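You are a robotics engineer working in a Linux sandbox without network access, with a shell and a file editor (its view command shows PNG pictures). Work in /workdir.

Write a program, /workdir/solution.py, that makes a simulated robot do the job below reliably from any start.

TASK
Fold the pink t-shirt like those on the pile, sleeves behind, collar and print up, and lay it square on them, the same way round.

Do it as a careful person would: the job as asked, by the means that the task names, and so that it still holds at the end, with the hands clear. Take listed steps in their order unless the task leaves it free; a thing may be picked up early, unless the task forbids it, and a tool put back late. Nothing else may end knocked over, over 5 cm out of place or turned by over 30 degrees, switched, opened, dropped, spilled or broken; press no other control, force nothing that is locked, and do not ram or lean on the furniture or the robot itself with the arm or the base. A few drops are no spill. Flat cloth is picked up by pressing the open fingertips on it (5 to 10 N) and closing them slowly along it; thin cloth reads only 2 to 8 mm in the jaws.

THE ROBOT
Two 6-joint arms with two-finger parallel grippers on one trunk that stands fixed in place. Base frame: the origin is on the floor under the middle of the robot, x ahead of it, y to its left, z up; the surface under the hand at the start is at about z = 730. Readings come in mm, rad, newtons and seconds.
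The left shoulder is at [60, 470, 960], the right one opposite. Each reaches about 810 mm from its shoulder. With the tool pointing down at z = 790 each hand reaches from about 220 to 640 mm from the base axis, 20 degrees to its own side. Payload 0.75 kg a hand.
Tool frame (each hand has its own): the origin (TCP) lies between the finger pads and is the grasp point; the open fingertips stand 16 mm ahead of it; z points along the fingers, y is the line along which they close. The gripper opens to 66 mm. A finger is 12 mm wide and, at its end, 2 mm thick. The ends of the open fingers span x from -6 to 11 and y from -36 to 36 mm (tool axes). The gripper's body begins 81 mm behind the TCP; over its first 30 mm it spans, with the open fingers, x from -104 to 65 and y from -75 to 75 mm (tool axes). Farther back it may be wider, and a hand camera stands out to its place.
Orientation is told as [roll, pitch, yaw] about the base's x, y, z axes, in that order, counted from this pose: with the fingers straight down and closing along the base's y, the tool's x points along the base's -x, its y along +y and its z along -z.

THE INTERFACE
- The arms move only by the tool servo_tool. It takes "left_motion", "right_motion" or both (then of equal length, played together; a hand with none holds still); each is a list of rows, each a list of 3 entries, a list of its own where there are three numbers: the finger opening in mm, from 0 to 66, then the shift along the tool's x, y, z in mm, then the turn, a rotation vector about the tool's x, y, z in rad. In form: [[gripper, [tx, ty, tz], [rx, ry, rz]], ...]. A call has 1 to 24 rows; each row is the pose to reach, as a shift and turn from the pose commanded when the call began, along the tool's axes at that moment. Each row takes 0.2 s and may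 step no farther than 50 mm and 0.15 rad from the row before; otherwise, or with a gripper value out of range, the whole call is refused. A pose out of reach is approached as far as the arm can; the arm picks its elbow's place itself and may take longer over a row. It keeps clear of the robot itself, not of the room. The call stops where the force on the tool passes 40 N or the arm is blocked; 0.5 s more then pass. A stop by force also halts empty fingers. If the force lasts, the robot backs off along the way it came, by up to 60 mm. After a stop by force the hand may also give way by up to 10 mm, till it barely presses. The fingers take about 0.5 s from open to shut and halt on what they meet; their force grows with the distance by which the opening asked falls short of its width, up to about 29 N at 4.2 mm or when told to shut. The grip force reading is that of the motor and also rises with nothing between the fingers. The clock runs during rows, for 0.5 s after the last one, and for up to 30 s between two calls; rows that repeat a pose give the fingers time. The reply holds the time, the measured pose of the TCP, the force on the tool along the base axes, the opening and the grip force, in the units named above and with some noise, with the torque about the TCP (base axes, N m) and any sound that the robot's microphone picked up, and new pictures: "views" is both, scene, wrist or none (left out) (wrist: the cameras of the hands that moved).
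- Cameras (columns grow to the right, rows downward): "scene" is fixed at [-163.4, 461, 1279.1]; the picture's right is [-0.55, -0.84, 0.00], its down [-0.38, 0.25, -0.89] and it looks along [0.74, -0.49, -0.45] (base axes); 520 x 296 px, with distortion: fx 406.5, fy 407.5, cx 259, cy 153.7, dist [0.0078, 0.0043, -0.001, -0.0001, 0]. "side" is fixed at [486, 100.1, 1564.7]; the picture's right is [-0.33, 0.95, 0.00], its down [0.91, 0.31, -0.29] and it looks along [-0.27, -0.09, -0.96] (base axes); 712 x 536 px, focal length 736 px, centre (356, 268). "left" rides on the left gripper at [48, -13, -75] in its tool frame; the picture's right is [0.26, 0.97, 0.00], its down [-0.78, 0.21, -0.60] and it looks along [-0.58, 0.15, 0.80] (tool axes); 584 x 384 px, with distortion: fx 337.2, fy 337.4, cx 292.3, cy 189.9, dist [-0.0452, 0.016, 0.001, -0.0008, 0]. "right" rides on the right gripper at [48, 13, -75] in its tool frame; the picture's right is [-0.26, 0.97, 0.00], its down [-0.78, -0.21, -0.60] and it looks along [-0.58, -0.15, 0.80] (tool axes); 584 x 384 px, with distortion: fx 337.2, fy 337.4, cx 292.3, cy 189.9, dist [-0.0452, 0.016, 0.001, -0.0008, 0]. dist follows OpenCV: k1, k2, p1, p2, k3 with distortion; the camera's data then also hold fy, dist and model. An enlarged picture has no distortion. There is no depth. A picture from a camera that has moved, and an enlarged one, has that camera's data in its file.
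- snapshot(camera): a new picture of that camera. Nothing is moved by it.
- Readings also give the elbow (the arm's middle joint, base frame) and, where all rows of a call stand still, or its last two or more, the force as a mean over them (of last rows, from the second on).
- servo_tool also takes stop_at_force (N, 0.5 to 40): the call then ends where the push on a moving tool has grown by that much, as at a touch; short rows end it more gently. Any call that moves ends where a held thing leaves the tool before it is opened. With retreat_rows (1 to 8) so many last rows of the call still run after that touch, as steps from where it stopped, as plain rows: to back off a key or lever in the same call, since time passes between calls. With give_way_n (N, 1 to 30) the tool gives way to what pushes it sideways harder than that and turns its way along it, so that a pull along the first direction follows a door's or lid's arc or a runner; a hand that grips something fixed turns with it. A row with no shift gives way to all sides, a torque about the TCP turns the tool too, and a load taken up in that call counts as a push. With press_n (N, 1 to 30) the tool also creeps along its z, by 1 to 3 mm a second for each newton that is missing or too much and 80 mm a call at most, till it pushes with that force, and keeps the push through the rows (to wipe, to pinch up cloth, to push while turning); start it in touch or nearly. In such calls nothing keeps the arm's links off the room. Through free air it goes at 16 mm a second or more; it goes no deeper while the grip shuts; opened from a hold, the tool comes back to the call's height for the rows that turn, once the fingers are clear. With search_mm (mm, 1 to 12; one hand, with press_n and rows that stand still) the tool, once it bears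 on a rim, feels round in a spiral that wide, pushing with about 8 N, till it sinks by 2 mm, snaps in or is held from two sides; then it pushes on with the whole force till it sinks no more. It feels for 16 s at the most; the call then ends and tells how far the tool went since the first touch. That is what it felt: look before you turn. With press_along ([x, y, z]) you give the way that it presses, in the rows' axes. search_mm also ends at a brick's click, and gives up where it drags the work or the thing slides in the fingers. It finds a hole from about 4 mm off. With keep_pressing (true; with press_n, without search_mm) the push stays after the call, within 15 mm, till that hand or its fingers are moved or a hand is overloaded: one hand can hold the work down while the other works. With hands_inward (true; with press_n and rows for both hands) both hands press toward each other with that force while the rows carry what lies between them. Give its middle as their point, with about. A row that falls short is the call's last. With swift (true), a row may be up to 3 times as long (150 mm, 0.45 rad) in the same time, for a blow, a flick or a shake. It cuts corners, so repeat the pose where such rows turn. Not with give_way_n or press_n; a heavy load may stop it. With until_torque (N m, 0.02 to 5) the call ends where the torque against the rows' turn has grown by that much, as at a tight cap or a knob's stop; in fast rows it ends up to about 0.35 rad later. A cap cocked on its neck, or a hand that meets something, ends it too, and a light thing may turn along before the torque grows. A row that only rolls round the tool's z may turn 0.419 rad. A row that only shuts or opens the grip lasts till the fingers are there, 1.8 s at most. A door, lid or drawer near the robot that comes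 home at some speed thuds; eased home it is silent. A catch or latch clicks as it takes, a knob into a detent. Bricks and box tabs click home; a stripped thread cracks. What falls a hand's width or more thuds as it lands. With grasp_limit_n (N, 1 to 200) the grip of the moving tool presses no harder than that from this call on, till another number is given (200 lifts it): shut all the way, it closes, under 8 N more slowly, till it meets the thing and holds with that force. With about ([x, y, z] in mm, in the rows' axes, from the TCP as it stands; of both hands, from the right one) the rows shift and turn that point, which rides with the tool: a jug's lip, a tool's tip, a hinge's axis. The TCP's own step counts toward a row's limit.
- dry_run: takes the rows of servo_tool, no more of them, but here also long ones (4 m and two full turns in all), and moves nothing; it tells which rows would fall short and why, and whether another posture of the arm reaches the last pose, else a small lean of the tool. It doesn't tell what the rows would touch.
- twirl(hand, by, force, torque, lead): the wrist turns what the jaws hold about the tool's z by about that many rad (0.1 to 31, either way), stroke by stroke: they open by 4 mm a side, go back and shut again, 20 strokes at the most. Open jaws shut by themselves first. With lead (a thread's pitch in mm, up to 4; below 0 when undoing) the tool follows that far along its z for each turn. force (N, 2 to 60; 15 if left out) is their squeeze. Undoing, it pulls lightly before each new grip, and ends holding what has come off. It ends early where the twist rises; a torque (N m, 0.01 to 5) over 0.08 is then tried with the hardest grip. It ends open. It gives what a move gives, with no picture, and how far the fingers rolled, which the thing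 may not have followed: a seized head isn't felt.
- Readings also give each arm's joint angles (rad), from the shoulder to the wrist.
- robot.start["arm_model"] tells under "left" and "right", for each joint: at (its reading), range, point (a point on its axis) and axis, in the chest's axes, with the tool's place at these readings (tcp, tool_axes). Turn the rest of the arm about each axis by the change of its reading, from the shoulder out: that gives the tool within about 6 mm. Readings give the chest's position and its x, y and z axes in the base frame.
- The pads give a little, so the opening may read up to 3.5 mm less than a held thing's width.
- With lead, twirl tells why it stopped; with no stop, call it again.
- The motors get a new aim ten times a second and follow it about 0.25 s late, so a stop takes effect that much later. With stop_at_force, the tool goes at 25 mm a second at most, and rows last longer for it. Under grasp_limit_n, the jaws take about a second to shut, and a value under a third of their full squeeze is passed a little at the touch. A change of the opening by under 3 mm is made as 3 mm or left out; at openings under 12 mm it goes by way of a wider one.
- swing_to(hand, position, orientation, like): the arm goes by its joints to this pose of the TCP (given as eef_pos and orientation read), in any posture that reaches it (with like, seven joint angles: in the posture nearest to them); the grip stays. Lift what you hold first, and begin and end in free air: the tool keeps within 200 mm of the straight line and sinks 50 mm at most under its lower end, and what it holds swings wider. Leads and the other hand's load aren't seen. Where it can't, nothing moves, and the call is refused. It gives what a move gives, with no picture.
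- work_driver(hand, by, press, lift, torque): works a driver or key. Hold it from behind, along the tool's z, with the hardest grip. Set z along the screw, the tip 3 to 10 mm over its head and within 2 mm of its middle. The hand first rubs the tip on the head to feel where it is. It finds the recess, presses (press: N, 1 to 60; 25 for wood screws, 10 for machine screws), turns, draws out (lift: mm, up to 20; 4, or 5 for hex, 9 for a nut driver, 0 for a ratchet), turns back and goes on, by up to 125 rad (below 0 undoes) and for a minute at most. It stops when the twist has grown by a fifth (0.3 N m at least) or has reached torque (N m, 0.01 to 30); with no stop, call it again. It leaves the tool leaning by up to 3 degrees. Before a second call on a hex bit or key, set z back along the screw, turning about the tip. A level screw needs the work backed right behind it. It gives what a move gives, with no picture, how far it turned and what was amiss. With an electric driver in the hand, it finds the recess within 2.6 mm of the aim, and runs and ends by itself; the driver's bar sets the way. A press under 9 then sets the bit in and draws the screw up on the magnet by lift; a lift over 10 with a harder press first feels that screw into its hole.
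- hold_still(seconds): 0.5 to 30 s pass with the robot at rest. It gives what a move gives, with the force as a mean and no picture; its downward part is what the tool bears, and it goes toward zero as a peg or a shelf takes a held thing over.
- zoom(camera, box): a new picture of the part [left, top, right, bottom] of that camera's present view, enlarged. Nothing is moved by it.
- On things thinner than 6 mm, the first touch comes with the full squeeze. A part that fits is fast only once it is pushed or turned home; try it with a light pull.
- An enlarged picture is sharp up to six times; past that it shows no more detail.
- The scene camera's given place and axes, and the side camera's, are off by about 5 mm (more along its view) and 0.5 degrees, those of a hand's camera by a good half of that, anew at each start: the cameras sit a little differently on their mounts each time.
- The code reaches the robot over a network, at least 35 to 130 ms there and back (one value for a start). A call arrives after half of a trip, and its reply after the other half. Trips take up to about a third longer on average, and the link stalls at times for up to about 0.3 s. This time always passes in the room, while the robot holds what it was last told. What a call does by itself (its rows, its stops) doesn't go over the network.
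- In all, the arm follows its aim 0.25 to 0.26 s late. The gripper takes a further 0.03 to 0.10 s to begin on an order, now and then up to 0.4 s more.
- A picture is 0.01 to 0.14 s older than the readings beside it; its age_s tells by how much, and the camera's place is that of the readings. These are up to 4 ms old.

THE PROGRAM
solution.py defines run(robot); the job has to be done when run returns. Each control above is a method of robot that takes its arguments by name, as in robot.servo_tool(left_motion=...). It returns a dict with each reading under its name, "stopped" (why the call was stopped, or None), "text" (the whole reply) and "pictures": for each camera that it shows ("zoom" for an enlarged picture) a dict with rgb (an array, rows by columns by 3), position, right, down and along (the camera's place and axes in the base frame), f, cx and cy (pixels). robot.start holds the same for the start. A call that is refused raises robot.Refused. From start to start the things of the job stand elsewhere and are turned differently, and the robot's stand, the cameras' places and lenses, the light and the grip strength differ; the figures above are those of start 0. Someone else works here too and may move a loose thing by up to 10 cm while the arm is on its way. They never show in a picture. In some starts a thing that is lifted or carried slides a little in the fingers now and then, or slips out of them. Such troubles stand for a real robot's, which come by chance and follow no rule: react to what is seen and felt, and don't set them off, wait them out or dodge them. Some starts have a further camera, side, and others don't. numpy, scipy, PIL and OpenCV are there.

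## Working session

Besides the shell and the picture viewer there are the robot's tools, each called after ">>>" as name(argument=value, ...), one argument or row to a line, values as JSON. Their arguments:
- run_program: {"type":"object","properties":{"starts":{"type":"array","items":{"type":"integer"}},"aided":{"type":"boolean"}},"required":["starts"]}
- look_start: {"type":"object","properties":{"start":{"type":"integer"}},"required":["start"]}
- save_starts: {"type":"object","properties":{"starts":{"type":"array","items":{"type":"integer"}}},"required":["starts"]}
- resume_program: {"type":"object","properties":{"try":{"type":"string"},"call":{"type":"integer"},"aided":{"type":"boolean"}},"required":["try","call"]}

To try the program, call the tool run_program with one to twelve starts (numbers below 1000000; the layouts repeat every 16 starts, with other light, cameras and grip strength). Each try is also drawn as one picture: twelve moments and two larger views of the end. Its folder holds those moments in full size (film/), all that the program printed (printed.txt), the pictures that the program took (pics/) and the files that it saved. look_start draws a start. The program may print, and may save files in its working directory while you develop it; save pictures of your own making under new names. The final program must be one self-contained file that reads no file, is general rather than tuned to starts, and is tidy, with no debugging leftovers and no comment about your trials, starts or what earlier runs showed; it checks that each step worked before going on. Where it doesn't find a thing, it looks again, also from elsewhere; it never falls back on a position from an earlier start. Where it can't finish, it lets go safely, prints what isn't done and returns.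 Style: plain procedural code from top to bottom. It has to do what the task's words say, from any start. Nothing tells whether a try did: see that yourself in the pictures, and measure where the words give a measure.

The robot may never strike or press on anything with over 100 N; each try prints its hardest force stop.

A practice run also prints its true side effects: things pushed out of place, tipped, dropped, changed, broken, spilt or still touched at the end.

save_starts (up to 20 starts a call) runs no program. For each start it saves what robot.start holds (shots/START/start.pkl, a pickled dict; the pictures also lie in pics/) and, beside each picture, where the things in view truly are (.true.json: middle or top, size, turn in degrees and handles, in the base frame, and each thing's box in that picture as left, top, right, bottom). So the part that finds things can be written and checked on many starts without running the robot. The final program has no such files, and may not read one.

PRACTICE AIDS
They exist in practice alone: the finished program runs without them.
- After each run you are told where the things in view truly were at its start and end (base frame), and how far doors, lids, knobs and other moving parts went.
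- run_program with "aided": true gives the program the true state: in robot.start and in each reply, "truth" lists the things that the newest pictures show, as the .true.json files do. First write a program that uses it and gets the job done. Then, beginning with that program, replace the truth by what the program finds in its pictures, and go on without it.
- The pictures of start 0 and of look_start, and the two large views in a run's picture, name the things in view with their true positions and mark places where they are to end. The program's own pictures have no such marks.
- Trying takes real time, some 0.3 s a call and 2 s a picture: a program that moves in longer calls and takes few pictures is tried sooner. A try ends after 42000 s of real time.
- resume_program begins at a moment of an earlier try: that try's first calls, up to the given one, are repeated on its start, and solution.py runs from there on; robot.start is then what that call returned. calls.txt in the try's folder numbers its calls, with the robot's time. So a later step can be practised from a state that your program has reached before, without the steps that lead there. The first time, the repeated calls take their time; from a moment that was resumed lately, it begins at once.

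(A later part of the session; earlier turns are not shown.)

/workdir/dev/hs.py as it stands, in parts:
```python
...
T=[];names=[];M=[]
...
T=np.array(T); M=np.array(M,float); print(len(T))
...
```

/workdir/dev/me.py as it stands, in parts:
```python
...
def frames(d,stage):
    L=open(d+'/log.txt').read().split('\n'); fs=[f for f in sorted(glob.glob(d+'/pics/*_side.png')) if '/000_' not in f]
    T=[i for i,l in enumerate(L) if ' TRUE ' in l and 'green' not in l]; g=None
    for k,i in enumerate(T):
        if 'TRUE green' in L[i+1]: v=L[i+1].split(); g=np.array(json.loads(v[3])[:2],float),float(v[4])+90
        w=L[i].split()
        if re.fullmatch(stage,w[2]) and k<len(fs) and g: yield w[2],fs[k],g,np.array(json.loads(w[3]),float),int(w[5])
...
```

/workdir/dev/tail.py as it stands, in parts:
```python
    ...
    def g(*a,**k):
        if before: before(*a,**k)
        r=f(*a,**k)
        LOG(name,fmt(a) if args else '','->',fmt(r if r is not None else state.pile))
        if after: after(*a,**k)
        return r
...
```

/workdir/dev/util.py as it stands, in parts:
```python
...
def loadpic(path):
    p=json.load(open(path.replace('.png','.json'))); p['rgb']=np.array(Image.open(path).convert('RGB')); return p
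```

```bash
cd /workdir/dev; rm -f a.png; python3 hs.py 059; python3 h1.py 059
```

```text
12
  strip hemL v  12±11 u-203 z -21± 2 | hemR v -41± 8 u-206 z -21± 2 | slvL v -34±43 u 139 z -22± 2 | slvR v  38±13 u 138 z -17± 3 | neck v   2± 8 u 219 z -21± 2
    130 hemL v  27±12 u-116 z-122± 1 | hemR v -26±10 u-118 z-122± 1 | slvL v -34±41 u  48 z-122± 1 | slvR v  37±13 u  62 z-111± 4 | neck v -10±13 u 143 z-121± 1
    top hemL v  25±16 u -16 z-191± 8 | hemR v -29±10 u  -9 z-194± 8 | slvL v -15±15 u -12 z-159±11 | slvR v  30±10 u  14 z-140±10 | neck v -11±15 u  23 z-206± 7
 landed hemL v  31±18 u -15 z-191± 9 | hemR v -32±13 u  -8 z-195± 6 | slvL v -12±17 u -13 z-161±11 | slvR v  34± 9 u  13 z-142±11 | neck v  -8±15 u  31 z-201± 3
    low hemL v  31±19 u 101 z -72± 1 | hemR v -41±14 u 103 z -69± 3 | slvL v -12±16 u  80 z -68± 3 | slvR v  36±10 u 103 z -61± 6 | neck v -11±17 u 157 z -77± 8
   down hemL v  34±21 u 145 z -15± 4 | hemR v -40±13 u 147 z -13± 5 | slvL v -11±16 u 125 z -14± 3 | slvR v  40±13 u 133 z  -2± 5 | neck v  -8±12 u 192 z -18± 2
059_130  37 -32 -60  47 -18 |  37 -40 -26  42 -16 |  45 -53 -16  57  -4 | 203x238 w 170/186/201 edges L +2 R+12 N+10 F -2 out  9, 8 fill 0.85 neck 101,-12 h32 
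059_131  20 -25 -47  49 -10 |  61 -48 -10  25  -3 |  64 -65  -6  32  -6 | 216x233 w 178/196/213 edges L+22 R +6 N+10 F -6 out 13, 8 fill 0.84 neck 104, -5 h40 
059_132  35 -30 -70  18 -35 |   3 -35  -7  12 -34 |   4 -59 -13  21 -35 | 190x254 w 180/178/183 edges L-14 R+14 N+14 F+12 out  8, 5 fill 0.88 neck 110,-28 h40 
059_133  40 -31  71  21 -15 |  25 -26  11  24  -8 |  32 -35  19  37  -0 | 199x230 w 182/190/198 edges L +2 R +8 N +8 F -6 out  2, 7 fill 0.88 neck  96, -4 h38 
059_134  26 -25 -47  57   1 |  36 -27 -21  35 -23 |  45 -41  -4  44  -8 | 195x254 w 182/186/195 edges L -2 R +8 N+16 F +8 out  5, 4 fill 0.88 neck  96,-15 h39 
059_135  36 -11 -60  39  17 |   5 -17 -35  30  12 |  -5 -39 -34  26   2 | 175x230 w 165/168/172 edges L-16 R +2 N+16 F-14 out  2, 5 fill 0.90 neck  95,  5 h47 
059_136  18 -42 -25  29 -11 |  15 -41 -15  37 -21 |  19 -52  -5  47 -13 | 185x228 w 165/179/185 edges L -2 R -2 N +0 F -2 out  4, 3 fill 0.90 neck  98,-15 h37 
059_137  16 -13 -66  56   5 |  32 -28 -41  38   9 |  50 -33 -38  62  17 | 186x234 w 165/174/184 edges L +4 R -6 N +4 F +0 out  7, 3 fill 0.88 neck  83, 16 h41 
059_138  44 -31   3  23 -17 |  33 -24  -2  13 -35 |  65 -25   7  31 -16 | 204x216 w 177/180/201 edges L +8 R +8 N -0 F-12 out 10, 8 fill 0.73 neck 102,-21 h34 CUT 
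059_139  28  -9  16  25  -9 |  23  -9  -6  25  11 |  44 -20  -3  20 -15 | 178x244 w 161/162/177 edges L -8 R -2 N +8 F +6 out 10, 5 fill 0.86 neck  91,-11 h40 
059_140  29 -39 -61  43  -2 |  12 -26  -5  36 -10 |  19 -33  -2  48  -7 | 189x230 w 173/181/189 edges L +2 R -2 N -4 F +4 out  2, 5 fill 0.90 neck  96, -8 h42 
059_141  -3 -28 -60  37 -19 |  23 -23 -30  42 -14 |  24 -30 -31  51 -12 | 202x231 w 170/180/201 edges L +8 R +6 N +6 F -4 out 16, 6 fill 0.84 neck  94,-12 h38 
```

View /workdir/dev/a.png

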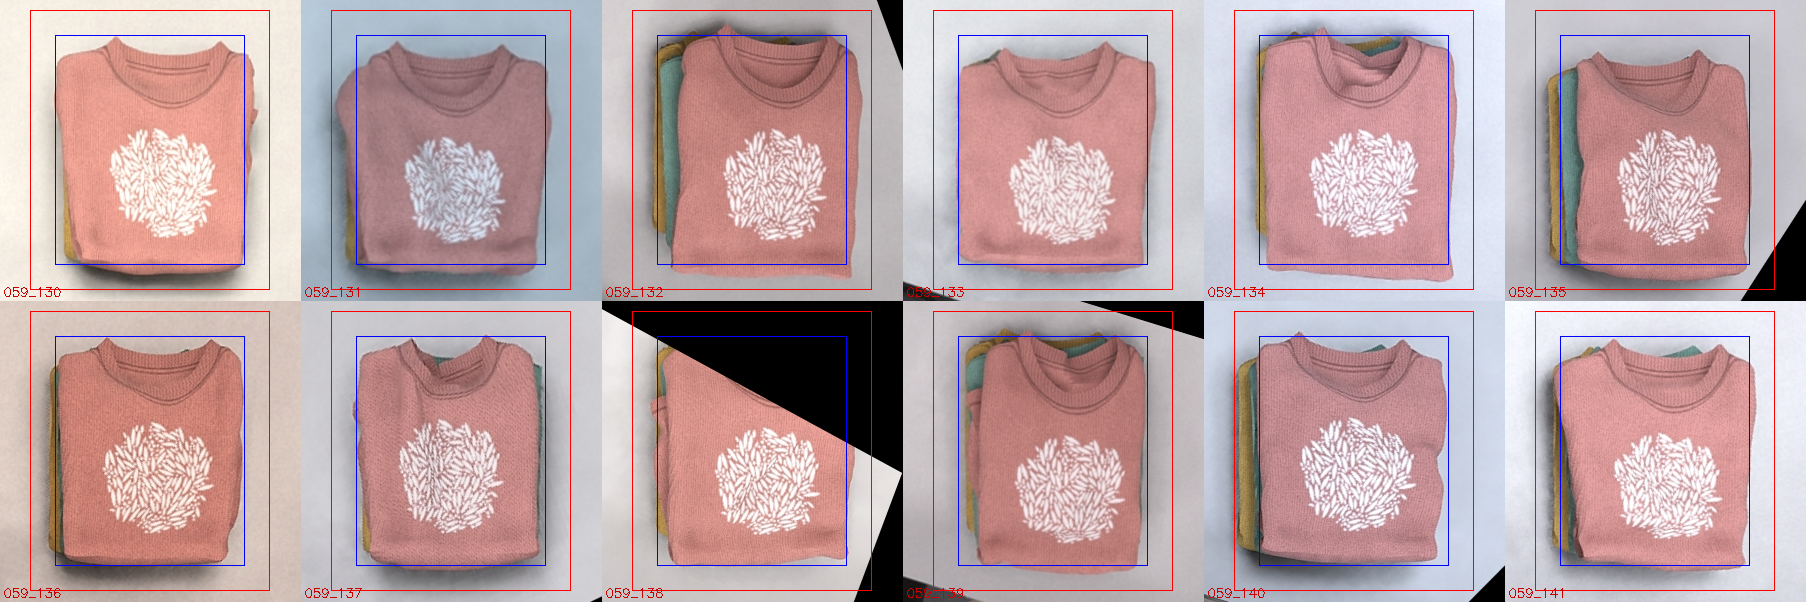

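```bash
cd /workdir/dev && cat > nu.py <<'E'
# effect of the nudge: edges at U=15..75 before (held) and after (stand_clear); length features
import sys,glob,re,json,numpy as np,cv2
from me import *
def prof(f,g):
    _,im=None,None
    p=loadpic(f); a=np.radians(g[1]); E=np.array([[np.cos(a),np.sin(a)],[-np.sin(a),np.cos(a)]])
    U,V=np.meshgrid(np.arange(10,90,10.),np.arange(150,-151,-1.),indexing='ij'); P=np.dstack([g[0]+np.dstack([U,V])@E,0*U+782])-p['position']
    D=P@p['along']; X,Y=p['f']*(P@p['right'])/D+p['cx'],p['f']*(P@p['down'])/D+p['cy']
    r=cv2.remap(cv2.GaussianBlur(np.array(p['rgb'],'f4'),(0,0),.8),X.astype('f4'),Y.astype('f4'),cv2.INTER_LINEAR); ok=(r.sum(2)>0).all(1); r+=4
    red,yel=np.log(r[...,0]/r[...,1]),np.log(r[...,1]/r[...,2]); rim=(abs(V)>142)&ok[:,None]
    if not rim.any(): return np.full((2,8),np.nan)
    m=(red-np.median(red[rim])-1.3*np.maximum(yel-np.median(yel[rim])-.04,0)>.15)&(r.max(2)>60)
    return np.where(ok,[np.where(m,V,0).max(1),-np.where(m,V,0).min(1)],np.nan)
R=[]
for run in sys.argv[1].split(','):
  for d in sorted(glob.glob(f'../runs/{run}_*')):
    A=list(frames(d,'held')); B=list(frames(d,'stand_clear'))
    if not A or not B: continue
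    a,b=prof(A[-1][1],A[-1][2]),prof(B[0][1],B[0][2]); ok=~np.isnan(a+b)
    for s in(0,1):
        if ok[s].sum()>4: R.append((s,a[s][ok[s]].max(),b[s][ok[s]].max()))
R=np.array(R)
for s in(0,1):
  for lo,hi in((70,92),(92,100),(100,108),(108,116),(116,145)):
    m=(R[:,0]==s)&(R[:,1]>=lo)&(R[:,1]<hi)
    if m.any(): print('LR'[s],lo,hi,m.sum(),'before %.0f after %.0f±%.0f'%(R[m,1].mean(),R[m,2].mean(),R[m,2].std()))
E
python3 nu.py 048,049,050,055,059; python3 hs.py 042,043,044,048,049,050,055,059 >/dev/null; python3 - <<'E'
import numpy as np,re,json
z=np.load('hs.npz'); T,M,N=z['T'],z['M'],z['names']; ok=M[:,-1]==0
F={'neck_u0':T[:,0,4,1],'hem_u0':T[:,0,:2,1].mean(1),'neck_ztop':T[:,2,4,2],'hem_ztop':T[:,2,:2,2].mean(1),'neck_udown':T[:,5,4,1],'hem_udown':T[:,5,:2,1].mean(1),'width':M[:,0],'h':M[:,13-0]*0+M[:,12]}
W=[]
for n in N:
    L=open('../runs/'+n.replace('_','_start')+'/log.txt').read().split('\n'); i=max(k for k,l in enumerate(L) if ' pinch (' in l)
    w=[float(x) for x in re.findall(r'\]w([\d.]+)/',L[i-1])]; j=max(k for k in range(i) if 'agreement' in L[k]); W.append((np.mean(w),i-j))
W=np.array(W); F['grip']=W[:,0]; F['calls']=W[:,1]
for nm,y in(('len',M[:,1]),('N',M[:,7]),('F',M[:,8]),('W',M[:,0]),('hemspread',T[:,5,0,0]-T[:,5,1,0])):
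    print(nm,y[ok].mean().round(),y[ok].std().round(),' '.join('%s %.2f'%(k,np.corrcoef(v[ok],y[ok])[0,1]) for k,v in F.items()))
print({k:(v.mean().round(1),v.std().round(1)) for k,v in F.items()})
E
```

```text
L 70 92 12 before 85 after 85±5
L 92 100 15 before 96 after 95±2
L 100 108 13 before 105 after 102±3
L 108 116 3 before 111 after 107±5
L 116 145 5 before 119 after 113±6
R 70 92 6 before 86 after 87±4
R 92 100 16 before 96 after 95±2
R 100 108 14 before 103 after 100±3
R 108 116 12 before 111 after 106±3
len 236.0 7.0 neck_u0 0.46 hem_u0 0.40 neck_ztop -0.57 hem_ztop 0.43 neck_udown 0.45 hem_udown -0.39 width 0.16 h 0.54 grip -0.10 calls 0.17
N 5.0 6.0 neck_u0 -0.05 hem_u0 -0.06 neck_ztop -0.03 hem_ztop 0.06 neck_udown -0.08 hem_udown -0.24 width 0.02 h -0.29 grip -0.04 calls 0.18
F 1.0 8.0 neck_u0 0.46 hem_u0 0.42 neck_ztop -0.49 hem_ztop 0.36 neck_udown 0.48 hem_udown -0.18 width 0.14 h 0.72 grip -0.05 calls 0.03
W 200.0 12.0 neck_u0 -0.04 hem_u0 0.04 neck_ztop -0.23 hem_ztop -0.18 neck_udown 0.24 hem_udown 0.15 width 1.00 h 0.28 grip 0.14 calls 0.44
hemspread 83.0 31.0 neck_u0 -0.08 hem_u0 -0.10 neck_ztop -0.12 hem_ztop -0.35 neck_udown 0.12 hem_udown 0.22 width 0.75 h 0.17 grip -0.01 calls 0.34
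{'neck_u0': (np.float64(219.1), np.float64(4.8)), 'hem_u0': (np.float64(-204.9), np.float64(4.8)), 'neck_ztop': (np.float64(-207.1), np.float64(6.1)), 'hem_ztop': (np.float64(-194.1), np.float64(6.5)), 'neck_udown': (np.float64(193.5), np.float64(6.1)), 'hem_udown': (np.float64(150.3), np.float64(8.5)), 'width': (np.float64(198.9), np.float64(13.7)), 'h': (np.float64(99.5), np.float64(6.7)), 'grip': (np.float64(6.2), np.float64(0.5)), 'calls': (np.float64(6.9), np.float64(0.5))}
```

```bash
cd /workdir/dev && python3 - <<'E'
import numpy as np,re,json
z=np.load('hs.npz'); T,M,N=z['T'],z['M'],z['names']; ok=M[:,-1]==0
G={}; X=[]
for k,n in enumerate(N):
    L=open('../runs/'+n.replace('_','_start')+'/log.txt').read().split('\n'); i=max(k for k,l in enumerate(L) if ' pinch (' in l); j=max(k for k in range(i) if 'agreement' in L[k])
    ls=[l for l in L[j+1:i] if '    . ' in l]; key=' '.join(l.split()[2]+('P' if ' P ' in l else '')+('!' if 'left the' in l else '') for l in ls); key=re.sub(r'^\d+ \d+ ','',key)
    G.setdefault(key,[]).append(k)
    H=lambda l:np.array([json.loads(m) for m in re.findall(r'[lr](\[[^]]*\])w',l)],float)
    c=[q for q,l in enumerate(ls) if '11 P' in l][0]; a,b=H(ls[c-1]),H(ls[-2]); top=[q for q,l in enumerate(L) if ' carry_strip ' in l][-4]
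    w=[float(x) for x in re.findall(r'\]w([\d.]+)/',L[top-1])]; S=[float(x) for x in re.findall(r'slide_shirt .*-> S\(([^)]*)',"\n".join(L))[-1].split(',')]; ev=np.array([-np.sin(np.radians(S[2])),np.cos(np.radians(S[2])),0])
    t=H(L[top-1]); X.append([*a[:,2],*b[:,2],*((a-[S[0],S[1],0])@ev*[1,-1]),*((b-[S[0],S[1],0])@ev*[1,-1]),*w,np.linalg.norm(t[0]-t[1]),np.linalg.norm(t[0]-t[1])-np.linalg.norm(a[0]-a[1]),np.linalg.norm(t[0]-t[1])-np.linalg.norm(b[0]-b[1]),S[4]])
sp=T[:,5,0,0]-T[:,5,1,0]
for key,ks in sorted(G.items(),key=lambda x:-len(x[1])): print(len(ks),key,'| spread %.0f±%.0f'%(sp[ks].mean(),sp[ks].std()),'W %.0f'%M[ks][ok[ks]][:,0].mean() if ok[ks].any() else '')
X=np.array(X); nm='zl0 zr0 zl1 zr1 vl0 vr0 vl1 vr1 wl wr apart stretch0 stretch1 w'.split()
print(' '.join('%s %.1f±%.1f'%(n,x.mean(),x.std()) for n,x in zip(nm,X.T)))
for lab,y,m in(('hemL',T[:,2,0,0],ok|True),('hemR',-T[:,2,1,0],ok|True),('spreadtop',T[:,2,0,0]-T[:,2,1,0],ok|True),('spread',sp,ok|True),('W',M[:,0],ok)): print(lab,' '.join('%s %.2f'%(n,np.corrcoef(x[m],y[m])[0,1]) for n,x in zip(nm,X.T)))
E
```

```text
63 3P 3P 11P 3 | spread 84±29 W 201
19 3P 11P 3 | spread 67±24 W 191
4 3P 11P! 3P 3 | spread 82±21 W 207
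3 3P 3P 11P! 3P 3 | spread 129±25 W 221
3 3P 3P 11P! 4P 3 | spread 95±42 W 205
1 3P 11P! 4P 3 | spread 34±0 W 192
1 2 3P 3P 11P 3 | spread 63±0 W 192
zl0 740.9±3.0 zr0 740.3±3.8 zl1 740.8±3.0 zr1 740.3±3.9 vl0 43.0±2.3 vr0 39.9±2.8 vl1 41.2±2.3 vr1 37.1±2.9 wl 6.1±0.7 wr 6.0±0.6 apart 97.1±5.3 stretch0 14.1±3.1 stretch1 18.7±2.8 w 84.7±4.8
hemL zl0 -0.12 zr0 0.03 zl1 -0.11 zr1 0.02 vl0 0.27 vr0 0.16 vl1 0.25 vr1 0.13 wl 0.08 wr -0.01 apart 0.36 stretch0 0.28 stretch1 0.33 w 0.13
hemR zl0 0.13 zr0 -0.35 zl1 0.14 zr1 -0.34 vl0 0.06 vr0 0.13 vl1 0.07 vr1 0.13 wl -0.01 wr 0.09 apart 0.30 stretch0 0.34 stretch1 0.35 w 0.11
spreadtop zl0 -0.01 zr0 -0.19 zl1 0.01 zr1 -0.19 vl0 0.23 vr0 0.19 vl1 0.22 vr1 0.18 wl 0.05 wr 0.05 apart 0.44 stretch0 0.41 stretch1 0.46 w 0.16
spread zl0 -0.05 zr0 -0.18 zl1 -0.03 zr1 -0.17 vl0 0.21 vr0 0.19 vl1 0.20 vr1 0.17 wl -0.01 wr 0.03 apart 0.40 stretch0 0.34 stretch1 0.39 w 0.16
W zl0 -0.11 zr0 -0.26 zl1 -0.11 zr1 -0.27 vl0 0.31 vr0 0.24 vl1 0.26 vr1 0.18 wl 0.13 wr 0.09 apart 0.44 stretch0 0.28 stretch1 0.42 w 0.40
```

```bash
cd /workdir; ls; ls dev; wc -l dev/core.py; cat dev/core.py
```

```text
dev
pics
runs
shots
solution.py
start0
a.png
b.png
cal.py
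cl.py
cloth.py
cm.py
cmp.py
cn.py
col.py
core.py
core_013.py
core_014.py
core_024.py
core_028.py
core_029.py
core_042.py
core_043.py
core_048.py
core_049.py
core_050.py
core_052.py
core_055.py
core_059.py
d.png
dv.py
e1.py
e2.py
e3.py
e4.py
e5.py
e6.py
e7.py
e8.py
fake.py
fk.py
fl.pkl
fl.py
fp.py
fr15.pkl
fr19.pkl
ft.py
geo.py
gr.py
h1.py
held15.pkl
held18.pkl
hg.py
hp.py
hq.py
hs.npz
hs.py
jit.py
kin.py
lib0.py
lib1.py
lo.pkl
lo.py
lo2.py
log.txt
me.py
mk.sh
mont.py
nu.py
o15.txt
o19.txt
off.py
ov.py
ov_scene.png
ov_side.png
overview.py
packet0.pkl
packet1.pkl
packet2.pkl
pk.py
pnp.json
pnp.py
rc.py
rs.py
s1.py
s10.py
s11.py
s2.py
s3.py
s4.py
s5.py
s6.py
s7.py
s8.py
s9.py
sk.py
sq.py
st.py
st0.py
st_017_start24.py
st_026_start23.py
st_029_start36.py
st_029_start37.py
st_038_start48.py
st_038_start61.py
st_044_start83.py
st_050_start126.py
st_052_start130.py
st_052_start133.py
st_052_start136.py
st_052_start138.py
st_055_start116.py
st_055_start95.py
strip1.pkl
strip15_0.pkl
strip19_0.pkl
strip2.pkl
strip3.pkl
t1.py
t2.py
t3.py
t4.py
tail.py
tb.py
tp.py
truth.txt
tv.py
util.py
v1.py
v2.py
v3.py
v4.py
v5.py
vw.py
wl.py
wv.py
x1.py
x2.py
x3.py
xf.py
xh.py
xl.py
xn.py
xp.py
xt.py
zf.py
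zm.py
893 dev/core.py
"""Fold the pink t-shirt like those on the pile and lay it square on them.

The shirt is turned across the table, both sides are folded under, and the
strip is lifted by its middle and laid on the pile, the hem half underneath.
That takes both hands, so the pile is drawn within their reach and then put back.

Lengths are in mm and headings in degrees. A place on a shirt is (u, v): u runs
from the hem to the collar and v to the left of the middle line.
"""
from collections import namedtuple
from types import SimpleNamespace

import cv2
import numpy as np
from scipy import ndimage, optimize
from scipy.spatial.transform import Rotation

HANDS = {"left": 1, "right": -1}
UP = np.array([0.0, 0.0, 1.0])
DOWNWARD = np.diag([-1.0, 1.0, -1.0])
TABLE = 730.0
PILE_HEIGHT = 42.0
OPEN = 66.0

# Corners of the gripper, from the fingertips in tool axes.
GRIPPER = np.array([(x, y, z) for x in (-28, 28) for y in (-75, 75) for z in (-97, -130)]
                   + [(x, y, z) for x, z in ((66, -92), (-104, -97), (-104, -135)) for y in (-22, 22)]
                   + [(x, y, -55) for x in (-18, 22) for y in (-35, 35)], float)
LEANS = np.radians([(x, y, 0) for x in range(-70, 71, 5) for y in range(-70, 71, 5)])

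# Likely errors of a camera (place, turn) and of its arm (place, joint angles).
CAMERA_ERRORS = np.r_[[3.0] * 3, [0.006] * 3]
ARM_ERRORS = np.r_[[5.0] * 3, np.radians([1, 1, 1, 3, 2.5, 3])]

# The shirt's outline, running on past the hem, and the middle and radius of its print.
LEFT_HALF = np.array([(-50, 166.5), (262, 167), (249, 204), (340, 258), (347, 252), (380, 200),
                      (409, 141), (438, 68), (449, 55), (437, 28), (434, 1)])
OUTLINE = np.vstack([LEFT_HALF, LEFT_HALF[::-1] * [1, -1]]).astype(np.float32)
OUTLINE_DISTANCE = np.array([[-cv2.pointPolygonTest(OUTLINE, (u, v), True) for v in range(0, 400, 2)] for u in range(-150, 600, 2)])
PRINT_U, PRINT_RADIUS = 290, 54
MIDDLE = 225
PACKET_MIDDLE = 337

CELL = 5
GRID = np.stack(np.meshgrid(np.arange(0, 850, CELL), np.arange(-850, 650, CELL), indexing="ij"), -1)

# For each side fold: the line's v at the hem and at the shoulder, and the hands' way from
# their highest point back to it, as (inward, upward). The second stays tauter, to spare the first.
SIDE_FOLDS = ((70, 70, [(148, 163), (126, 121), (62, 46), (12, 17), (-16, 12)]),
              (75, 76, [(145, 158), (123, 116), (42, 54), (4, 24), (-8, 12)]))

# The fingers lean inward on the way up and down, which keeps the hanging flap from curling.
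RISE_LEAN, FALL_LEAN = 35, 28

# The strip folds in half at this u, with the grip turned a little so that the halves hang in line.
# Tilting the hands after the pinch keeps its hanging sides folded.
HALF_FOLD, GRIP_TURN = 210, -3
PINCH_TILT, HANG_TILT = 36, 49

# That fold's way down onto the pile, from the middle of its top, as (toward the collar, upward).
LANDING = ((143, 280), (73, 200), (-47, 70), (-96, 18))

# Where the strip and the pile lie for that step.
STRIP_PLACE, STRIP_HEADING = np.array([420.0, 118.0]), 5
PILE_PLACE, PILE_HEADING = np.array([390.0, -145.0]), 19

# A shirt lies with (MIDDLE, 0) at (x, y) and shows from u = start on. Of its sides, none, the left
# or both are folded, at v = width there and at v = width + taper at the collar.
Shirt = namedtuple("Shirt", "x y heading folds width taper start height")
FLAT = Shirt(450, 0, 0, 0, 89, 0, 0, 2)
FOLDED = Shirt(330, -400, 0, 2, 89, 0, MIDDLE, PILE_HEIGHT - 8)

state = SimpleNamespace()


class Trouble(Exception):
    """A step didn't work."""


# ---------------------------------------------------------------- geometry

def direction(heading):
    angle = np.radians(heading)
    return np.stack([np.cos(angle), np.sin(angle)], -1)


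def heading_of(vector):
    return np.degrees(np.arctan2(vector[1], vector[0]))


def wrapped(degrees):
    return (degrees + 180) % 360 - 180


def above(xy, height):
    xy = np.asarray(xy, float)
    return np.concatenate([xy, np.full(xy.shape[:-1] + (1,), TABLE + height)], -1)


def turned(vector):
    return Rotation.from_rotvec(vector).as_matrix()


def turn_between(a, b):
    return Rotation.from_matrix(a.T @ b).as_rotvec()


def tool_axes(yaw, tilt=0):
    """Fingers closing across yaw, their tips level and tilted toward it."""
    angles = np.stack(np.broadcast_arrays(yaw, -np.asarray(tilt)), -1)
    return Rotation.from_euler("ZY", angles, degrees=True).as_matrix() @ DOWNWARD


def lean_and_yaw(hand, tool):
    """A tool's lean from upright, and its yaw counted from the middle of the wrist's range."""
    axis = np.cross(-UP, tool[:, 2])
    lean = axis * np.arccos(np.clip(-tool[2, 2], -1, 1)) / (np.linalg.norm(axis) + 1e-9)
    middle = -30 * HANDS[hand]
    return np.r_[lean, np.radians(middle + wrapped(heading_of(-turned(-lean) @ tool[:, 0]) - middle))]


def leaned(tool, heading, degrees):
    return turned(np.r_[direction(heading - 90), 0] * np.radians(degrees)) @ tool


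def spot(shirt, u, v=0):
    u, v = np.asarray(u, float)[..., None], np.asarray(v, float)[..., None]
    return (shirt.x, shirt.y) + (u - MIDDLE) * direction(shirt.heading) + v * direction(shirt.heading + 90)


def on_shirt(shirt, points):
    offset = points - np.array([shirt.x, shirt.y])
    return offset @ direction(shirt.heading) + MIDDLE, offset @ direction(shirt.heading + 90)


def is_packet(shirt):
    return shirt.start > MIDDLE / 2


def middle_of(shirt):
    return spot(shirt, PACKET_MIDDLE if is_packet(shirt) else MIDDLE)


def placed(shirt, place, heading):
    """The same shirt with its middle at this place."""
    x, y = place - middle_of(shirt._replace(x=0, y=0, heading=heading))
    return shirt._replace(x=x, y=y, heading=heading)


def lies_at(shirt, place, heading, distance, turn):
    return np.linalg.norm(place - middle_of(shirt)) < distance and abs(wrapped(heading - shirt.heading)) < turn


def half_width(shirt, u):
    return shirt.width + shirt.taper * (u / MIDDLE - 1)


def outside(shirt, points):
    """How far the points lie outside the shirt's outline; negative within it."""
    u, v = on_shirt(shirt, points)
    whole = ndimage.map_coordinates(OUTLINE_DISTANCE, [(u + 150) / 2, abs(v) / 2], order=1, mode="nearest")
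    edge = half_width(shirt, u)
    return np.max([whole, shirt.start - u, v - edge, -v - edge][:2 + shirt.folds], 0)


def curve(corners, step):
    """Evenly spaced points along a line with rounded corners, eased at its ends."""
    points = np.array(corners, float)
    for _ in range(2):
        cuts = np.stack([0.75 * points[:-1] + 0.25 * points[1:], 0.25 * points[:-1] + 0.75 * points[1:]], 1)
        points = np.vstack([points[0], *cuts, points[-1]])
    length = np.r_[0, np.cumsum(np.linalg.norm(np.diff(points, axis=0), axis=1))]
    stops = eased(length[-1] / step) * length[-1]
    return np.stack([np.interp(stops, length, column) for column in points.T], 1)


def eased(steps):
    sizes = np.r_[0.5, np.ones(max(int(np.ceil(steps)) - 1, 0)), 0.5]
    return np.cumsum(sizes) / sizes.sum()


# ---------------------------------------------------------------- the arms

def arm(hand, tip, tool):
    """Joint axes, points on them and joint angles for fingertip poses."""
    shoulder = np.array([60, 470 * HANDS[hand], 960.0])
    wrist = tip - 216 * tool[..., 2] - shoulder
    radius, span = np.hypot(wrist[..., 0], wrist[..., 1]), np.linalg.norm(wrist, axis=-1)
    bent = np.minimum(span, 604)
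    slope = np.arctan2(radius, wrist[..., 2])
    upper = slope - np.arccos(np.clip((306 ** 2 + bent ** 2 - 300 ** 2) / (612 * bent), -1, 1))
    lower = slope + np.arccos(np.clip((300 ** 2 + bent ** 2 - 306 ** 2) / (600 * bent), -1, 1))
    outward = wrist * [1, 1, 0] / radius[..., None]
    elbow = 306 * (outward * np.sin(upper)[..., None] + UP * np.cos(upper)[..., None])
    forearm = outward * np.sin(lower)[..., None] + UP * np.cos(lower)[..., None]
    across = np.cross(UP, outward)
    hinge = np.cross(forearm, tool[..., 2])
    sine = np.linalg.norm(hinge, axis=-1)
    axes = (UP, across, across, forearm, hinge / (sine[..., None] + 1e-9), tool[..., 2])
    points = (0 * wrist, 0 * wrist, elbow, wrist, wrist, wrist)
    return SimpleNamespace(
        axes=np.stack(np.broadcast_arrays(*axes), -2), points=np.stack(points, -2) + shoulder, span=span, upper=upper,
        twist=np.arctan2((np.cross(across, hinge) * forearm).sum(-1), (across * hinge).sum(-1)),
        bend=np.arctan2(sine, (forearm * tool[..., 2]).sum(-1)),
        roll=np.arctan2((hinge * tool[..., 0]).sum(-1), (hinge * tool[..., 1]).sum(-1)))


def strain(hand, tip, tool):
    """By about how many mm poses pass the arm's limits or near the trunk, wall or table."""
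    joints = arm(hand, tip, tool)
    body = np.asarray(tip)[..., None, :] + np.einsum("...ij,kj->...ki", tool, GRIPPER)
    excess = np.broadcast_arrays(
        joints.span - 585, (joints.upper - 1.38) * 400, (0.3 - joints.bend) * 200, (joints.bend - 2.05) * 200,
        (abs(joints.twist) - 1.9) * 100, (abs(joints.roll) - 2.85) * 200,
        np.minimum(195 - body[..., 0], 850 - body[..., 2]).max(-1),
        body[..., 0].max(-1) - state.wall, TABLE + 15 - body[..., 2].min(-1), 0)
    return np.max(excess, 0)


def reading(hand):
    """The fingertips' place and the tool's axes as the motors tell them."""
    tool = Rotation.from_euler("xyz", state.reply[hand + "_orientation"]).as_matrix() @ DOWNWARD
    return np.array(state.reply[hand + "_eef_pos"]) + 16 * tool[:, 2], tool


def misreading(joints, tip, errors):
    """The shift and turn from a pose as read to the true one."""
    shift = errors[6:9] + errors[9:] @ np.cross(joints.axes, tip - joints.points)
    return shift, turned(errors[9:] @ joints.axes)


def pose(hand):
    tip, tool = reading(hand)
    shift, turn = misreading(arm(hand, tip, tool), tip, state.errors[hand])
    return tip + shift, turn @ tool


def as_read(hand, tip, tool):
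    read_tip, read_tool = tip, tool
    for _ in range(2):
        shift, turn = misreading(arm(hand, read_tip, read_tool), read_tip, state.errors[hand])
        read_tip, read_tool = tip - shift, turn.T @ tool
    return read_tip, read_tool


def play(paths, per_call=24, **options):
    """Take the hands along their lists of (fingertip place, tool axes, opening).

    Each call starts from the readings, so short calls keep closer to the path. A pose out of
    reach, cloth that slips or a hard touch while pressing may interrupt it a few times.
    """
    ahead = [{hand: (*as_read(hand, tip, tool), gap) for hand, (tip, tool, gap) in zip(paths, stop)}
             for stop in zip(*paths.values())]
    hitches = 0
    while ahead:
        begin = last = {hand: reading(hand) for hand in paths}
        rows, passed = [], []
        for index, stop in enumerate(ahead):
            moves = {hand: (stop[hand][0] - last[hand][0], turn_between(last[hand][1], stop[hand][1])) for hand in paths}
            parts = 1 + int(max(max(np.linalg.norm(shift) / 47, np.linalg.norm(turn) / 0.148) for shift, turn in moves.values()))
            for share in np.arange(1, parts + 1) / parts:
                rows.append({hand: (last[hand][0] + shift * share, last[hand][1] @ turned(turn * share), stop[hand][2])
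                             for hand, (shift, turn) in moves.items()})
                passed.append(index + (share == 1))
            last = stop
        rows = rows[:int(np.ceil(len(rows) / np.ceil(len(rows) / per_call)))]
        motions = {}
        for hand, (tip0, tool0) in begin.items():
            motions[hand + "_motion"] = [
                [float(gap), (tool0.T @ (tip - tip0 - 16 * (tool - tool0)[:, 2])).tolist(), turn_between(tool0, tool).tolist()]
                for tip, tool, gap in (row[hand] for row in rows)]
            state.gap[hand] = rows[-1][hand][2]
        state.reply = state.robot.servo_tool(views="none", **motions, **options)
        reached = passed[len(rows) - 1]
        if state.reply["stopped"] or "out of reach" in state.reply["text"]:
            struck = state.reply["stopped"] and "left the tool" not in state.reply["text"]
            hitches += 2 if struck else 1
            if hitches > 4 or (struck and "press_n" not in options):
                raise Trouble("an arm was stopped on its way")
            misses = [sum(np.linalg.norm(row[hand][0] - reading(hand)[0]) + abs(row[hand][2] - state.reply[hand + "_grip_width"])
                          + 100 * np.linalg.norm(turn_between(row[hand][1], reading(hand)[1])) for hand in paths) for row in rows]
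            reached = max(passed[int(np.argmin(misses))], 1)
        ahead = ahead[reached:]


def within_reach(hand, tips, tools):
    """The tools along a path, leaned smoothly and no more than reach and room demand."""
    size = (LEANS ** 2).sum(1)
    change = 12 * ((LEANS[:, None] - LEANS) ** 2).sum(-1)
    cost, came_from, leans = np.where(size == 0, 0, 1e9), [], turned(LEANS)
    for tip, tool in zip(tips, tools):
        total = cost + change
        came_from.append(total.argmin(1))
        cost = total.min(1) + size + strain(hand, tip, leans @ tool) ** 2 / 4
    chosen = [cost.argmin()]
    for earlier in came_from[:0:-1]:
        chosen.append(earlier[chosen[-1]])
    lean = LEANS[chosen[::-1]]
    lean[1:-1] = (lean[:-2] + 2 * lean[1:-1] + lean[2:]) / 4
    return turned(lean) @ np.array(tools)


def follow(tips, tools=None, gap=None, per_call=24):
    """Take the fingertips along these points while the tools turn to the given axes."""
    paths = {}
    for hand, points in tips.items():
        now = pose(hand)[1]
        turns = np.linspace(lean_and_yaw(hand, now), lean_and_yaw(hand, tools[hand] if tools else now), len(points) + 1)[1:]
        wanted = turned(turns[:, :3]) @ tool_axes(np.degrees(turns[:, 3]))
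< truncated lines 459-752 >
...ans(turns), UP))
    scales = 1 + np.outer(np.linspace(0, stretch, len(turns)), [1, 1, 0])
    play({hand: [(centre + np.r_[shift, 0] + spin @ (pose(hand)[0] - centre) * scale, spin @ pose(hand)[1], state.gap[hand])
                 for shift, spin, scale in zip(shifts, spins, scales)] for hand in hands}, **options)


def press(hands, newtons):
    """Options for a move in which these hands keep pressing straight down."""
    down = np.mean([-UP @ pose(hand)[1] for hand in hands], 0)
    return {"press_n": newtons, "press_along": (down / np.linalg.norm(down)).tolist()}


def press_down(grips, gap, height, newtons):
    """Set the fingertips on the cloth, till they sink no farther."""
    descend(grips, gap, height + 8)
    for _ in range(3):
        before = {hand: pose(hand)[0][2] for hand in grips}
        set_fingers(grips, [gap] * 3, **press(grips, newtons))
        if all(before[hand] - pose(hand)[0][2] < 7 for hand in grips):
            return


def slide_shirt(shirt, place, heading):
    """Slide and turn the shirt on the table under both hands' fingertips."""
    for _ in range(4):
        if lies_at(shirt, place, heading, 30, 8):
            return shirt
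        goal = placed(shirt, place, heading)
        grips = sliding_grips(shirt, goal)
        hover(grips, 24)
        if still_there("pink", shirt, HANDS):
            press_down(grips, 24, shirt.height, 5)
            way, turn = place - middle_of(shirt), heading - shirt.heading
            shares = eased(max(abs(turn) / 7, np.linalg.norm(way) / 15))
            carry_along(HANDS, middle_of(shirt), np.outer(1 - (1 - shares) ** 2, way), shares * turn, stretch=0.06, **press(HANDS, 5))
            shift_by(dict.fromkeys(HANDS, 70 * UP), step=35)
            shirt = goal
        shirt = find("pink", [shirt])
    raise Trouble("the pink t-shirt couldn't be turned")


def thickness(hand):
    """What the fingers hold, as a firm grip would read it."""
    return state.reply[hand + "_grip_width"] - 0.05 * max(25 - state.reply[hand + "_gripper_force"], 0)


def work_fingers(hands, gaps, drift, newtons):
    """Open or close the pressing fingers; the hands shift by drift for each mm that the fingers close."""
    play({hand: [(pose(hand)[0] + np.r_[drift, 0] * (state.gap[hand] - gap) + pose(hand)[1][:, 0] * 0.1 * row, pose(hand)[1], gap)
                 for row, gap in enumerate(gaps)] for hand in hands}, grasp_limit_n=25, **press(hands, newtons))


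def holding(hands):
    return all(thickness(hand) > 1.4 for hand in hands)


def pinch(grips, gap, least, height, newtons, drift=np.zeros(2)):
    """Press the open fingertips on the cloth, close them and lift a little; tell whether they hold it."""
    hands = list(grips)
    press_down(grips, gap, height, newtons)
    for attempt in range(3):
        work_fingers(hands, [*range(gap - 5, 7, -5), 5, 0, 0], drift, min(newtons + 2 * attempt, 10))
        hands = [hand for hand in hands if thickness(hand) < least]
        if not hands or attempt == 2 or (attempt == 1 and not holding(hands)):
            break
        work_fingers(hands, np.linspace(0, gap, 5)[1:], drift, 3)
        set_fingers(hands, [gap] * 3, **press(hands, min(newtons + 2 * attempt + 2, 10)))
    if holding(grips):
        play({hand: [(pose(hand)[0] + UP * rise, pose(hand)[1], 0) for rise in (10, 22, 34)] for hand in grips})
    if holding(grips):
        return True
    let_go(grips, gap)
    return False


def fold_side(shirt):
    """Lift the next side along its fold line, let the flap hang, and lay the shirt back on top of it."""
    side, gap = (1, -1)[shirt.folds], 44
    at_hem, at_shoulder, fall = SIDE_FOLDS[shirt.folds]
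    reach, lift = fall[0]
    rise = [(0, 15), (8, 40), (0.35 * reach, 0.72 * lift), (0.8 * reach, lift), (reach, lift)]
    for attempt in range(4):
        ends = {"left": (396 - 6 * attempt, at_shoulder), "right": (shirt.start + 22 + 6 * attempt, at_hem)}
        inward = -side * direction(shirt.heading + 90)
        places = {hand: spot(shirt, u, side * (v + gap / 2)) for hand, (u, v) in ends.items()}
        grips = {hand: (xy, level_tool(hand, xy, shirt.heading - 90 - 90 * HANDS[hand])) for hand, xy in places.items()}
        hover(grips, gap)
        shapes = [shirt]
        if still_there("pink", shirt, HANDS) and pinch(grips, gap, 2.5, shirt.height, 6, inward / 2):
            slack = max(shirt.start, 0)
            line = {hand: spot(shirt, u + HANDS[hand] * slack / 2, side * v) for hand, (u, v) in ends.items()}
            for corners, lean in ((rise, RISE_LEAN), (fall, FALL_LEAN)):
                follow({hand: np.array([above(line[hand] + inward * d, z) for d, z in curve(corners, 28)]) for hand in HANDS},
                       {hand: leaned(tool, heading_of(inward), lean) for hand, (_, tool) in grips.items()})
            let_go(HANDS)
            shapes.insert(0, shirt._replace(folds=shirt.folds + 1, start=0, height=10))
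        seen = find("pink", shapes)
        if seen.folds > shirt.folds and seen.width < 115:
            return seen
        shirt = seen if seen.folds == shirt.folds else placed(shirt, middle_of(seen), seen.heading)
    raise Trouble("a side of it didn't fold under")


def draw_pile():
    """Slide the pile under the right hand's fingertips to where both hands reach over it."""
    for _ in range(5):
        pile, centre = state.pile, middle_of(state.pile)
        if lies_at(pile, PILE_PLACE, PILE_HEADING, 22, 9):
            return
        grips = {"right": (centre, level_tool("right", centre, pile.heading + 60))}
        hover(grips, OPEN, PILE_HEIGHT)
        if still_there("green", pile, list(grips)):
            state.home = state.home or pile
            press_down(grips, OPEN, PILE_HEIGHT, 9)
            way, turn = (PILE_PLACE - centre) * 1.03, PILE_HEADING - pile.heading
            shares = eased(max(np.linalg.norm(way) / 18, abs(turn) / 5))
            carry_along(grips, centre, np.outer(shares, way), shares * turn, **press(grips, 9))
            shift_by({"right": 70 * UP}, step=35)
            pile = placed(pile, PILE_PLACE, PILE_HEADING)
        state.pile = find("green", [pile], ["right"], spread=45)
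    if not lies_at(state.pile, PILE_PLACE, PILE_HEADING, 45, 20):
        raise Trouble("the pile couldn't be drawn within reach")


def carry_strip(corners, apart, step, tilt, lean, per_call=24):
    """Take the strip's fold through corners of (place, height, heading), held at v = apart on either side."""
    points = curve([(*xy, height, heading) for xy, height, heading in corners], step)
    places, heights, headings = points[:, :2], points[:, 2], points[:, 3]
    tips = {hand: np.c_[places + side * apart * direction(headings + 90), TABLE + heights] for hand, side in HANDS.items()}
    tools = {hand: leaned(tool_axes(headings[-1] - side * 90, tilt), headings[-1], lean) for hand, side in HANDS.items()}
    follow(tips, tools, per_call=per_call)


def lift_strip(shirt):
    """Pinch the strip where it is to fold in half and raise it a little; tell where it lay and is held."""
    gap = 50
    for _ in range(4):
        held = shirt._replace(heading=shirt.heading + GRIP_TURN)
        grips = {hand: (spot(held, HALF_FOLD, side * max(held.width - 45, 41)), tool_axes(held.heading - side * 90, PINCH_TILT))
                 for hand, side in HANDS.items()}
        hover(grips, gap)
        if not still_there("green", state.pile, ["right"]):
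            state.pile = find_pile()
            draw_pile()
        elif still_there("pink", shirt, HANDS) and pinch(grips, gap, 4.4, shirt.height, 7):
            apart = np.linalg.norm(pose("left")[0] - pose("right")[0]) / 2 + 1
            low, high = ((spot(held, HALF_FOLD + along), height, held.heading) for along, height in ((0, 20), (24, 130)))
            carry_strip([low, high], apart, 30, PINCH_TILT + 4, 4)
            if holding(HANDS):
                return held, apart
            carry_strip([high, low], apart, 30, PINCH_TILT, 0)
            let_go(HANDS)
        shirt = find("pink", [shirt])
    raise Trouble("it couldn't be lifted by its middle")


def square_up(pile):
    """Nudge both sides of the folded shirt in line with the pile's."""
    def beside(v):
        return {hand: (spot(pile, PACKET_MIDDLE + 45, side * v), tool_axes(pile.heading - side * 90, 18)) for hand, side in HANDS.items()}

    gap = 46
    hover(beside(140), gap, PILE_HEIGHT)
    descend(beside(140), gap, 37)
    for stops in ([(115, 37)] * 2, [(92, 37)] * 2, [(92, 37)] * 2, [(107, 40), (127, 52), (132, 90), (132, 130)]):
        play({hand: [(above(beside(v)[hand][0], height), beside(v)[hand][1], gap) for v, height in stops] for hand in HANDS})


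def lay_on_pile(shirt):
    """Lift the strip by its middle and lay it on the pile, from the collar end to the fold."""
    shirt, apart = lift_strip(shirt)
    pile = state.pile
    rise = [(spot(shirt, HALF_FOLD + along), height, shirt.heading) for along, height in ((24, 130), (40, 220), (40, 300), (40, 327))]
    top, landed, low, down = ((spot(pile, PACKET_MIDDLE + along), PILE_HEIGHT + height, pile.heading) for along, height in LANDING)
    carry_strip([*rise, top], apart, 30, HANG_TILT, 12)
    if not holding(HANDS):
        raise Trouble("it slipped out of the fingers")
    carry_strip([top, landed], apart, 15, HANG_TILT, 12, per_call=2)
    carry_strip([landed, low], apart, 24, HANG_TILT, 12, per_call=4)
    carry_strip([low, down], apart, 18, PINCH_TILT, 12, per_call=3)
    let_go(HANDS)
    state.pile, state.top = pile._replace(height=PILE_HEIGHT + 22), "pink"
    square_up(pile)
    state.pile = find("pink", [state.pile], tolerance=0.25)
    if not lies_at(state.pile, middle_of(pile), pile.heading, 25, 15):
        raise Trouble("it came to lie askew")


def push_plan(pile, side):
    """A push on one side of the pile, along a gentle curve toward its home, and what it leaves to do."""
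    normal, depth = pile.heading + side, 92 if side % 180 else 114
    centre, shares = middle_of(pile), eased(11)

    def path(values):
        steps = np.diff(shares, prepend=0) * values[0]
        bends = np.repeat(values[1:], 3) * steps
        return np.cumsum(direction(normal + np.cumsum(bends) - bends / 2) * steps[:, None], 0), np.cumsum(bends)

    def miss(values):
        shifts, turns = path(values)
        return np.r_[(centre + shifts[-1] - middle_of(state.home)) / 15, (pile.heading + turns[-1] - state.home.heading) / 8, 3 * values[1:]]

    fit = optimize.least_squares(miss, [50, 0, 0, 0, 0], bounds=([5] + [-0.24] * 4, [520] + [0.24] * 4), x_scale=[1000, 1, 1, 1, 1])
    shifts, turns = path(fit.x)
    contact = centre - depth * direction(normal) - 95 * fit.x[1:].mean() * direction(normal + 90)
    begin = contact - 28 * direction(normal)
    spins = turned(np.outer(np.radians(turns), UP))
    tips = np.vstack([above(begin, 8), above(centre + shifts, 8) + spins @ np.r_[contact - centre, 0]])
    tilts = np.arange(28, -1, -2)
    tools = np.concatenate([tool_axes(normal, tilts), tool_axes(normal + 180, -tilts)])
    strains = strain("right", tips[:, None], np.concatenate([tools[None], spins[:, None] @ tools])).max(0)
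    best = np.argmin(strains + np.tile(28 - tilts, 2) / 4)
    return SimpleNamespace(begin=begin, contact=contact, tool=tools[best], shifts=shifts, turns=turns, normal=normal,
                           cost=fit.cost + (strains[best] / 12) ** 2 + (side > 0))


def push_pile(pile):
    """Push the pile toward its home with the right hand's two fingertips; tell where it should be now."""
    push = min((push_plan(pile, side) for side in (-90, 0, 90, 180)), key=lambda plan: plan.cost)
    grips = {"right": (push.begin, push.tool)}
    hover(grips, OPEN, 30)
    descend(grips, OPEN, 11)
    if pose("right")[0][2] > TABLE + 25:
        shift_by({"right": 90 * UP})
        return pile
    play({"right": [(above(xy, 11), push.tool, OPEN) for xy in np.linspace(push.begin, push.contact, 3)[1:]]})
    rows = np.linspace(0, 11, max(round(np.linalg.norm(push.shifts[-1]) / 16), 3))
    x, y, turns = (np.interp(rows, range(12), column) for column in (*push.shifts.T, push.turns))
    carry_along(grips, middle_of(pile), np.c_[x, y], turns, per_call=8)
    back = np.r_[direction(push.normal + turns[-1]) * -30, 0]
    follow({"right": pose("right")[0] + np.array([back / 2, back, back + 45 * UP, back + 90 * UP])})
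    return placed(pile, middle_of(pile) + push.shifts[-1], pile.heading + turns[-1])


def put_pile_back():
    if state.home is None:
        return
    pile, place = state.pile, middle_of(state.home)
    for attempt in range(5):
        if lies_at(pile, place, state.home.heading, 20 + 4 * attempt, 14 + 3 * attempt):
            return
        pile = find(state.top, [push_pile(pile)], ["right"], spread=21, tolerance=0.25, turn=140)
    if not lies_at(pile, place, state.home.heading, 42, 26):
        raise Trouble("it didn't follow the pushes")


def work_place(shirt, pile):
    """Where the flat shirt can turn clear of the wall and the pile."""
    corners = spot(pile, np.linspace(MIDDLE, 449, 9), 105)
    room = np.sqrt(np.maximum(295 ** 2 - (corners[:, 0] - 400) ** 2, 0))
    return np.array([400, np.clip(max((corners[:, 1] + room).max(), min(shirt.y + 90, 40)), -40, 140)])


def fold_and_stack():
    shirt = survey()
    state.wall = spot(shirt, 449)[0] + 35
    state.pile = find_pile()
    if shirt.y < -45:
        shirt = slide_shirt(shirt, np.array([min(shirt.x, 440), 20]), shirt.heading)
    shirt = slide_shirt(shirt, work_place(shirt, state.pile), 90)
    shirt = fold_side(fold_side(shirt))
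    shirt = slide_shirt(shirt, STRIP_PLACE, STRIP_HEADING)
    draw_pile()
    lay_on_pile(shirt)


def stand_clear():
    """Lower and let go of any cloth still held, and take the hands up and to their sides."""
    shut = [hand for hand in HANDS if state.gap[hand] == 0]
    if shut:
        shift_by({hand: UP * min(TABLE + 100 - pose(hand)[0][2], 0) for hand in shut})
        let_go(shut, OPEN)
    low = [hand for hand in HANDS if pose(hand)[0][2] < TABLE + 140]
    if low:
        shift_by({hand: UP * (TABLE + 150 - pose(hand)[0][2]) for hand in low})
    move({hand: (np.array([330, 380 * side, 1020.0]), tool_axes(-side * 60)) for hand, side in HANDS.items()})


def run(robot):
    state.robot, state.reply, state.wall = robot, robot.start, 680
    state.gap = dict.fromkeys(HANDS, OPEN)
    state.errors = {"left": np.zeros(15), "right": np.zeros(15), "scene": np.zeros(6)}
    state.pile, state.home, state.top = None, None, "green"
    for step, failure in ((fold_and_stack, "The pink t-shirt isn't folded square on the pile"),
                          (stand_clear, "The hands aren't clear"),
                          (put_pile_back, "The pile isn't back in its place"),
                          (stand_clear, "The hands aren't clear")):
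        try:
            step()
        except (Trouble, robot.Refused) as trouble:
            print("%s: %s." % (failure, trouble))
```

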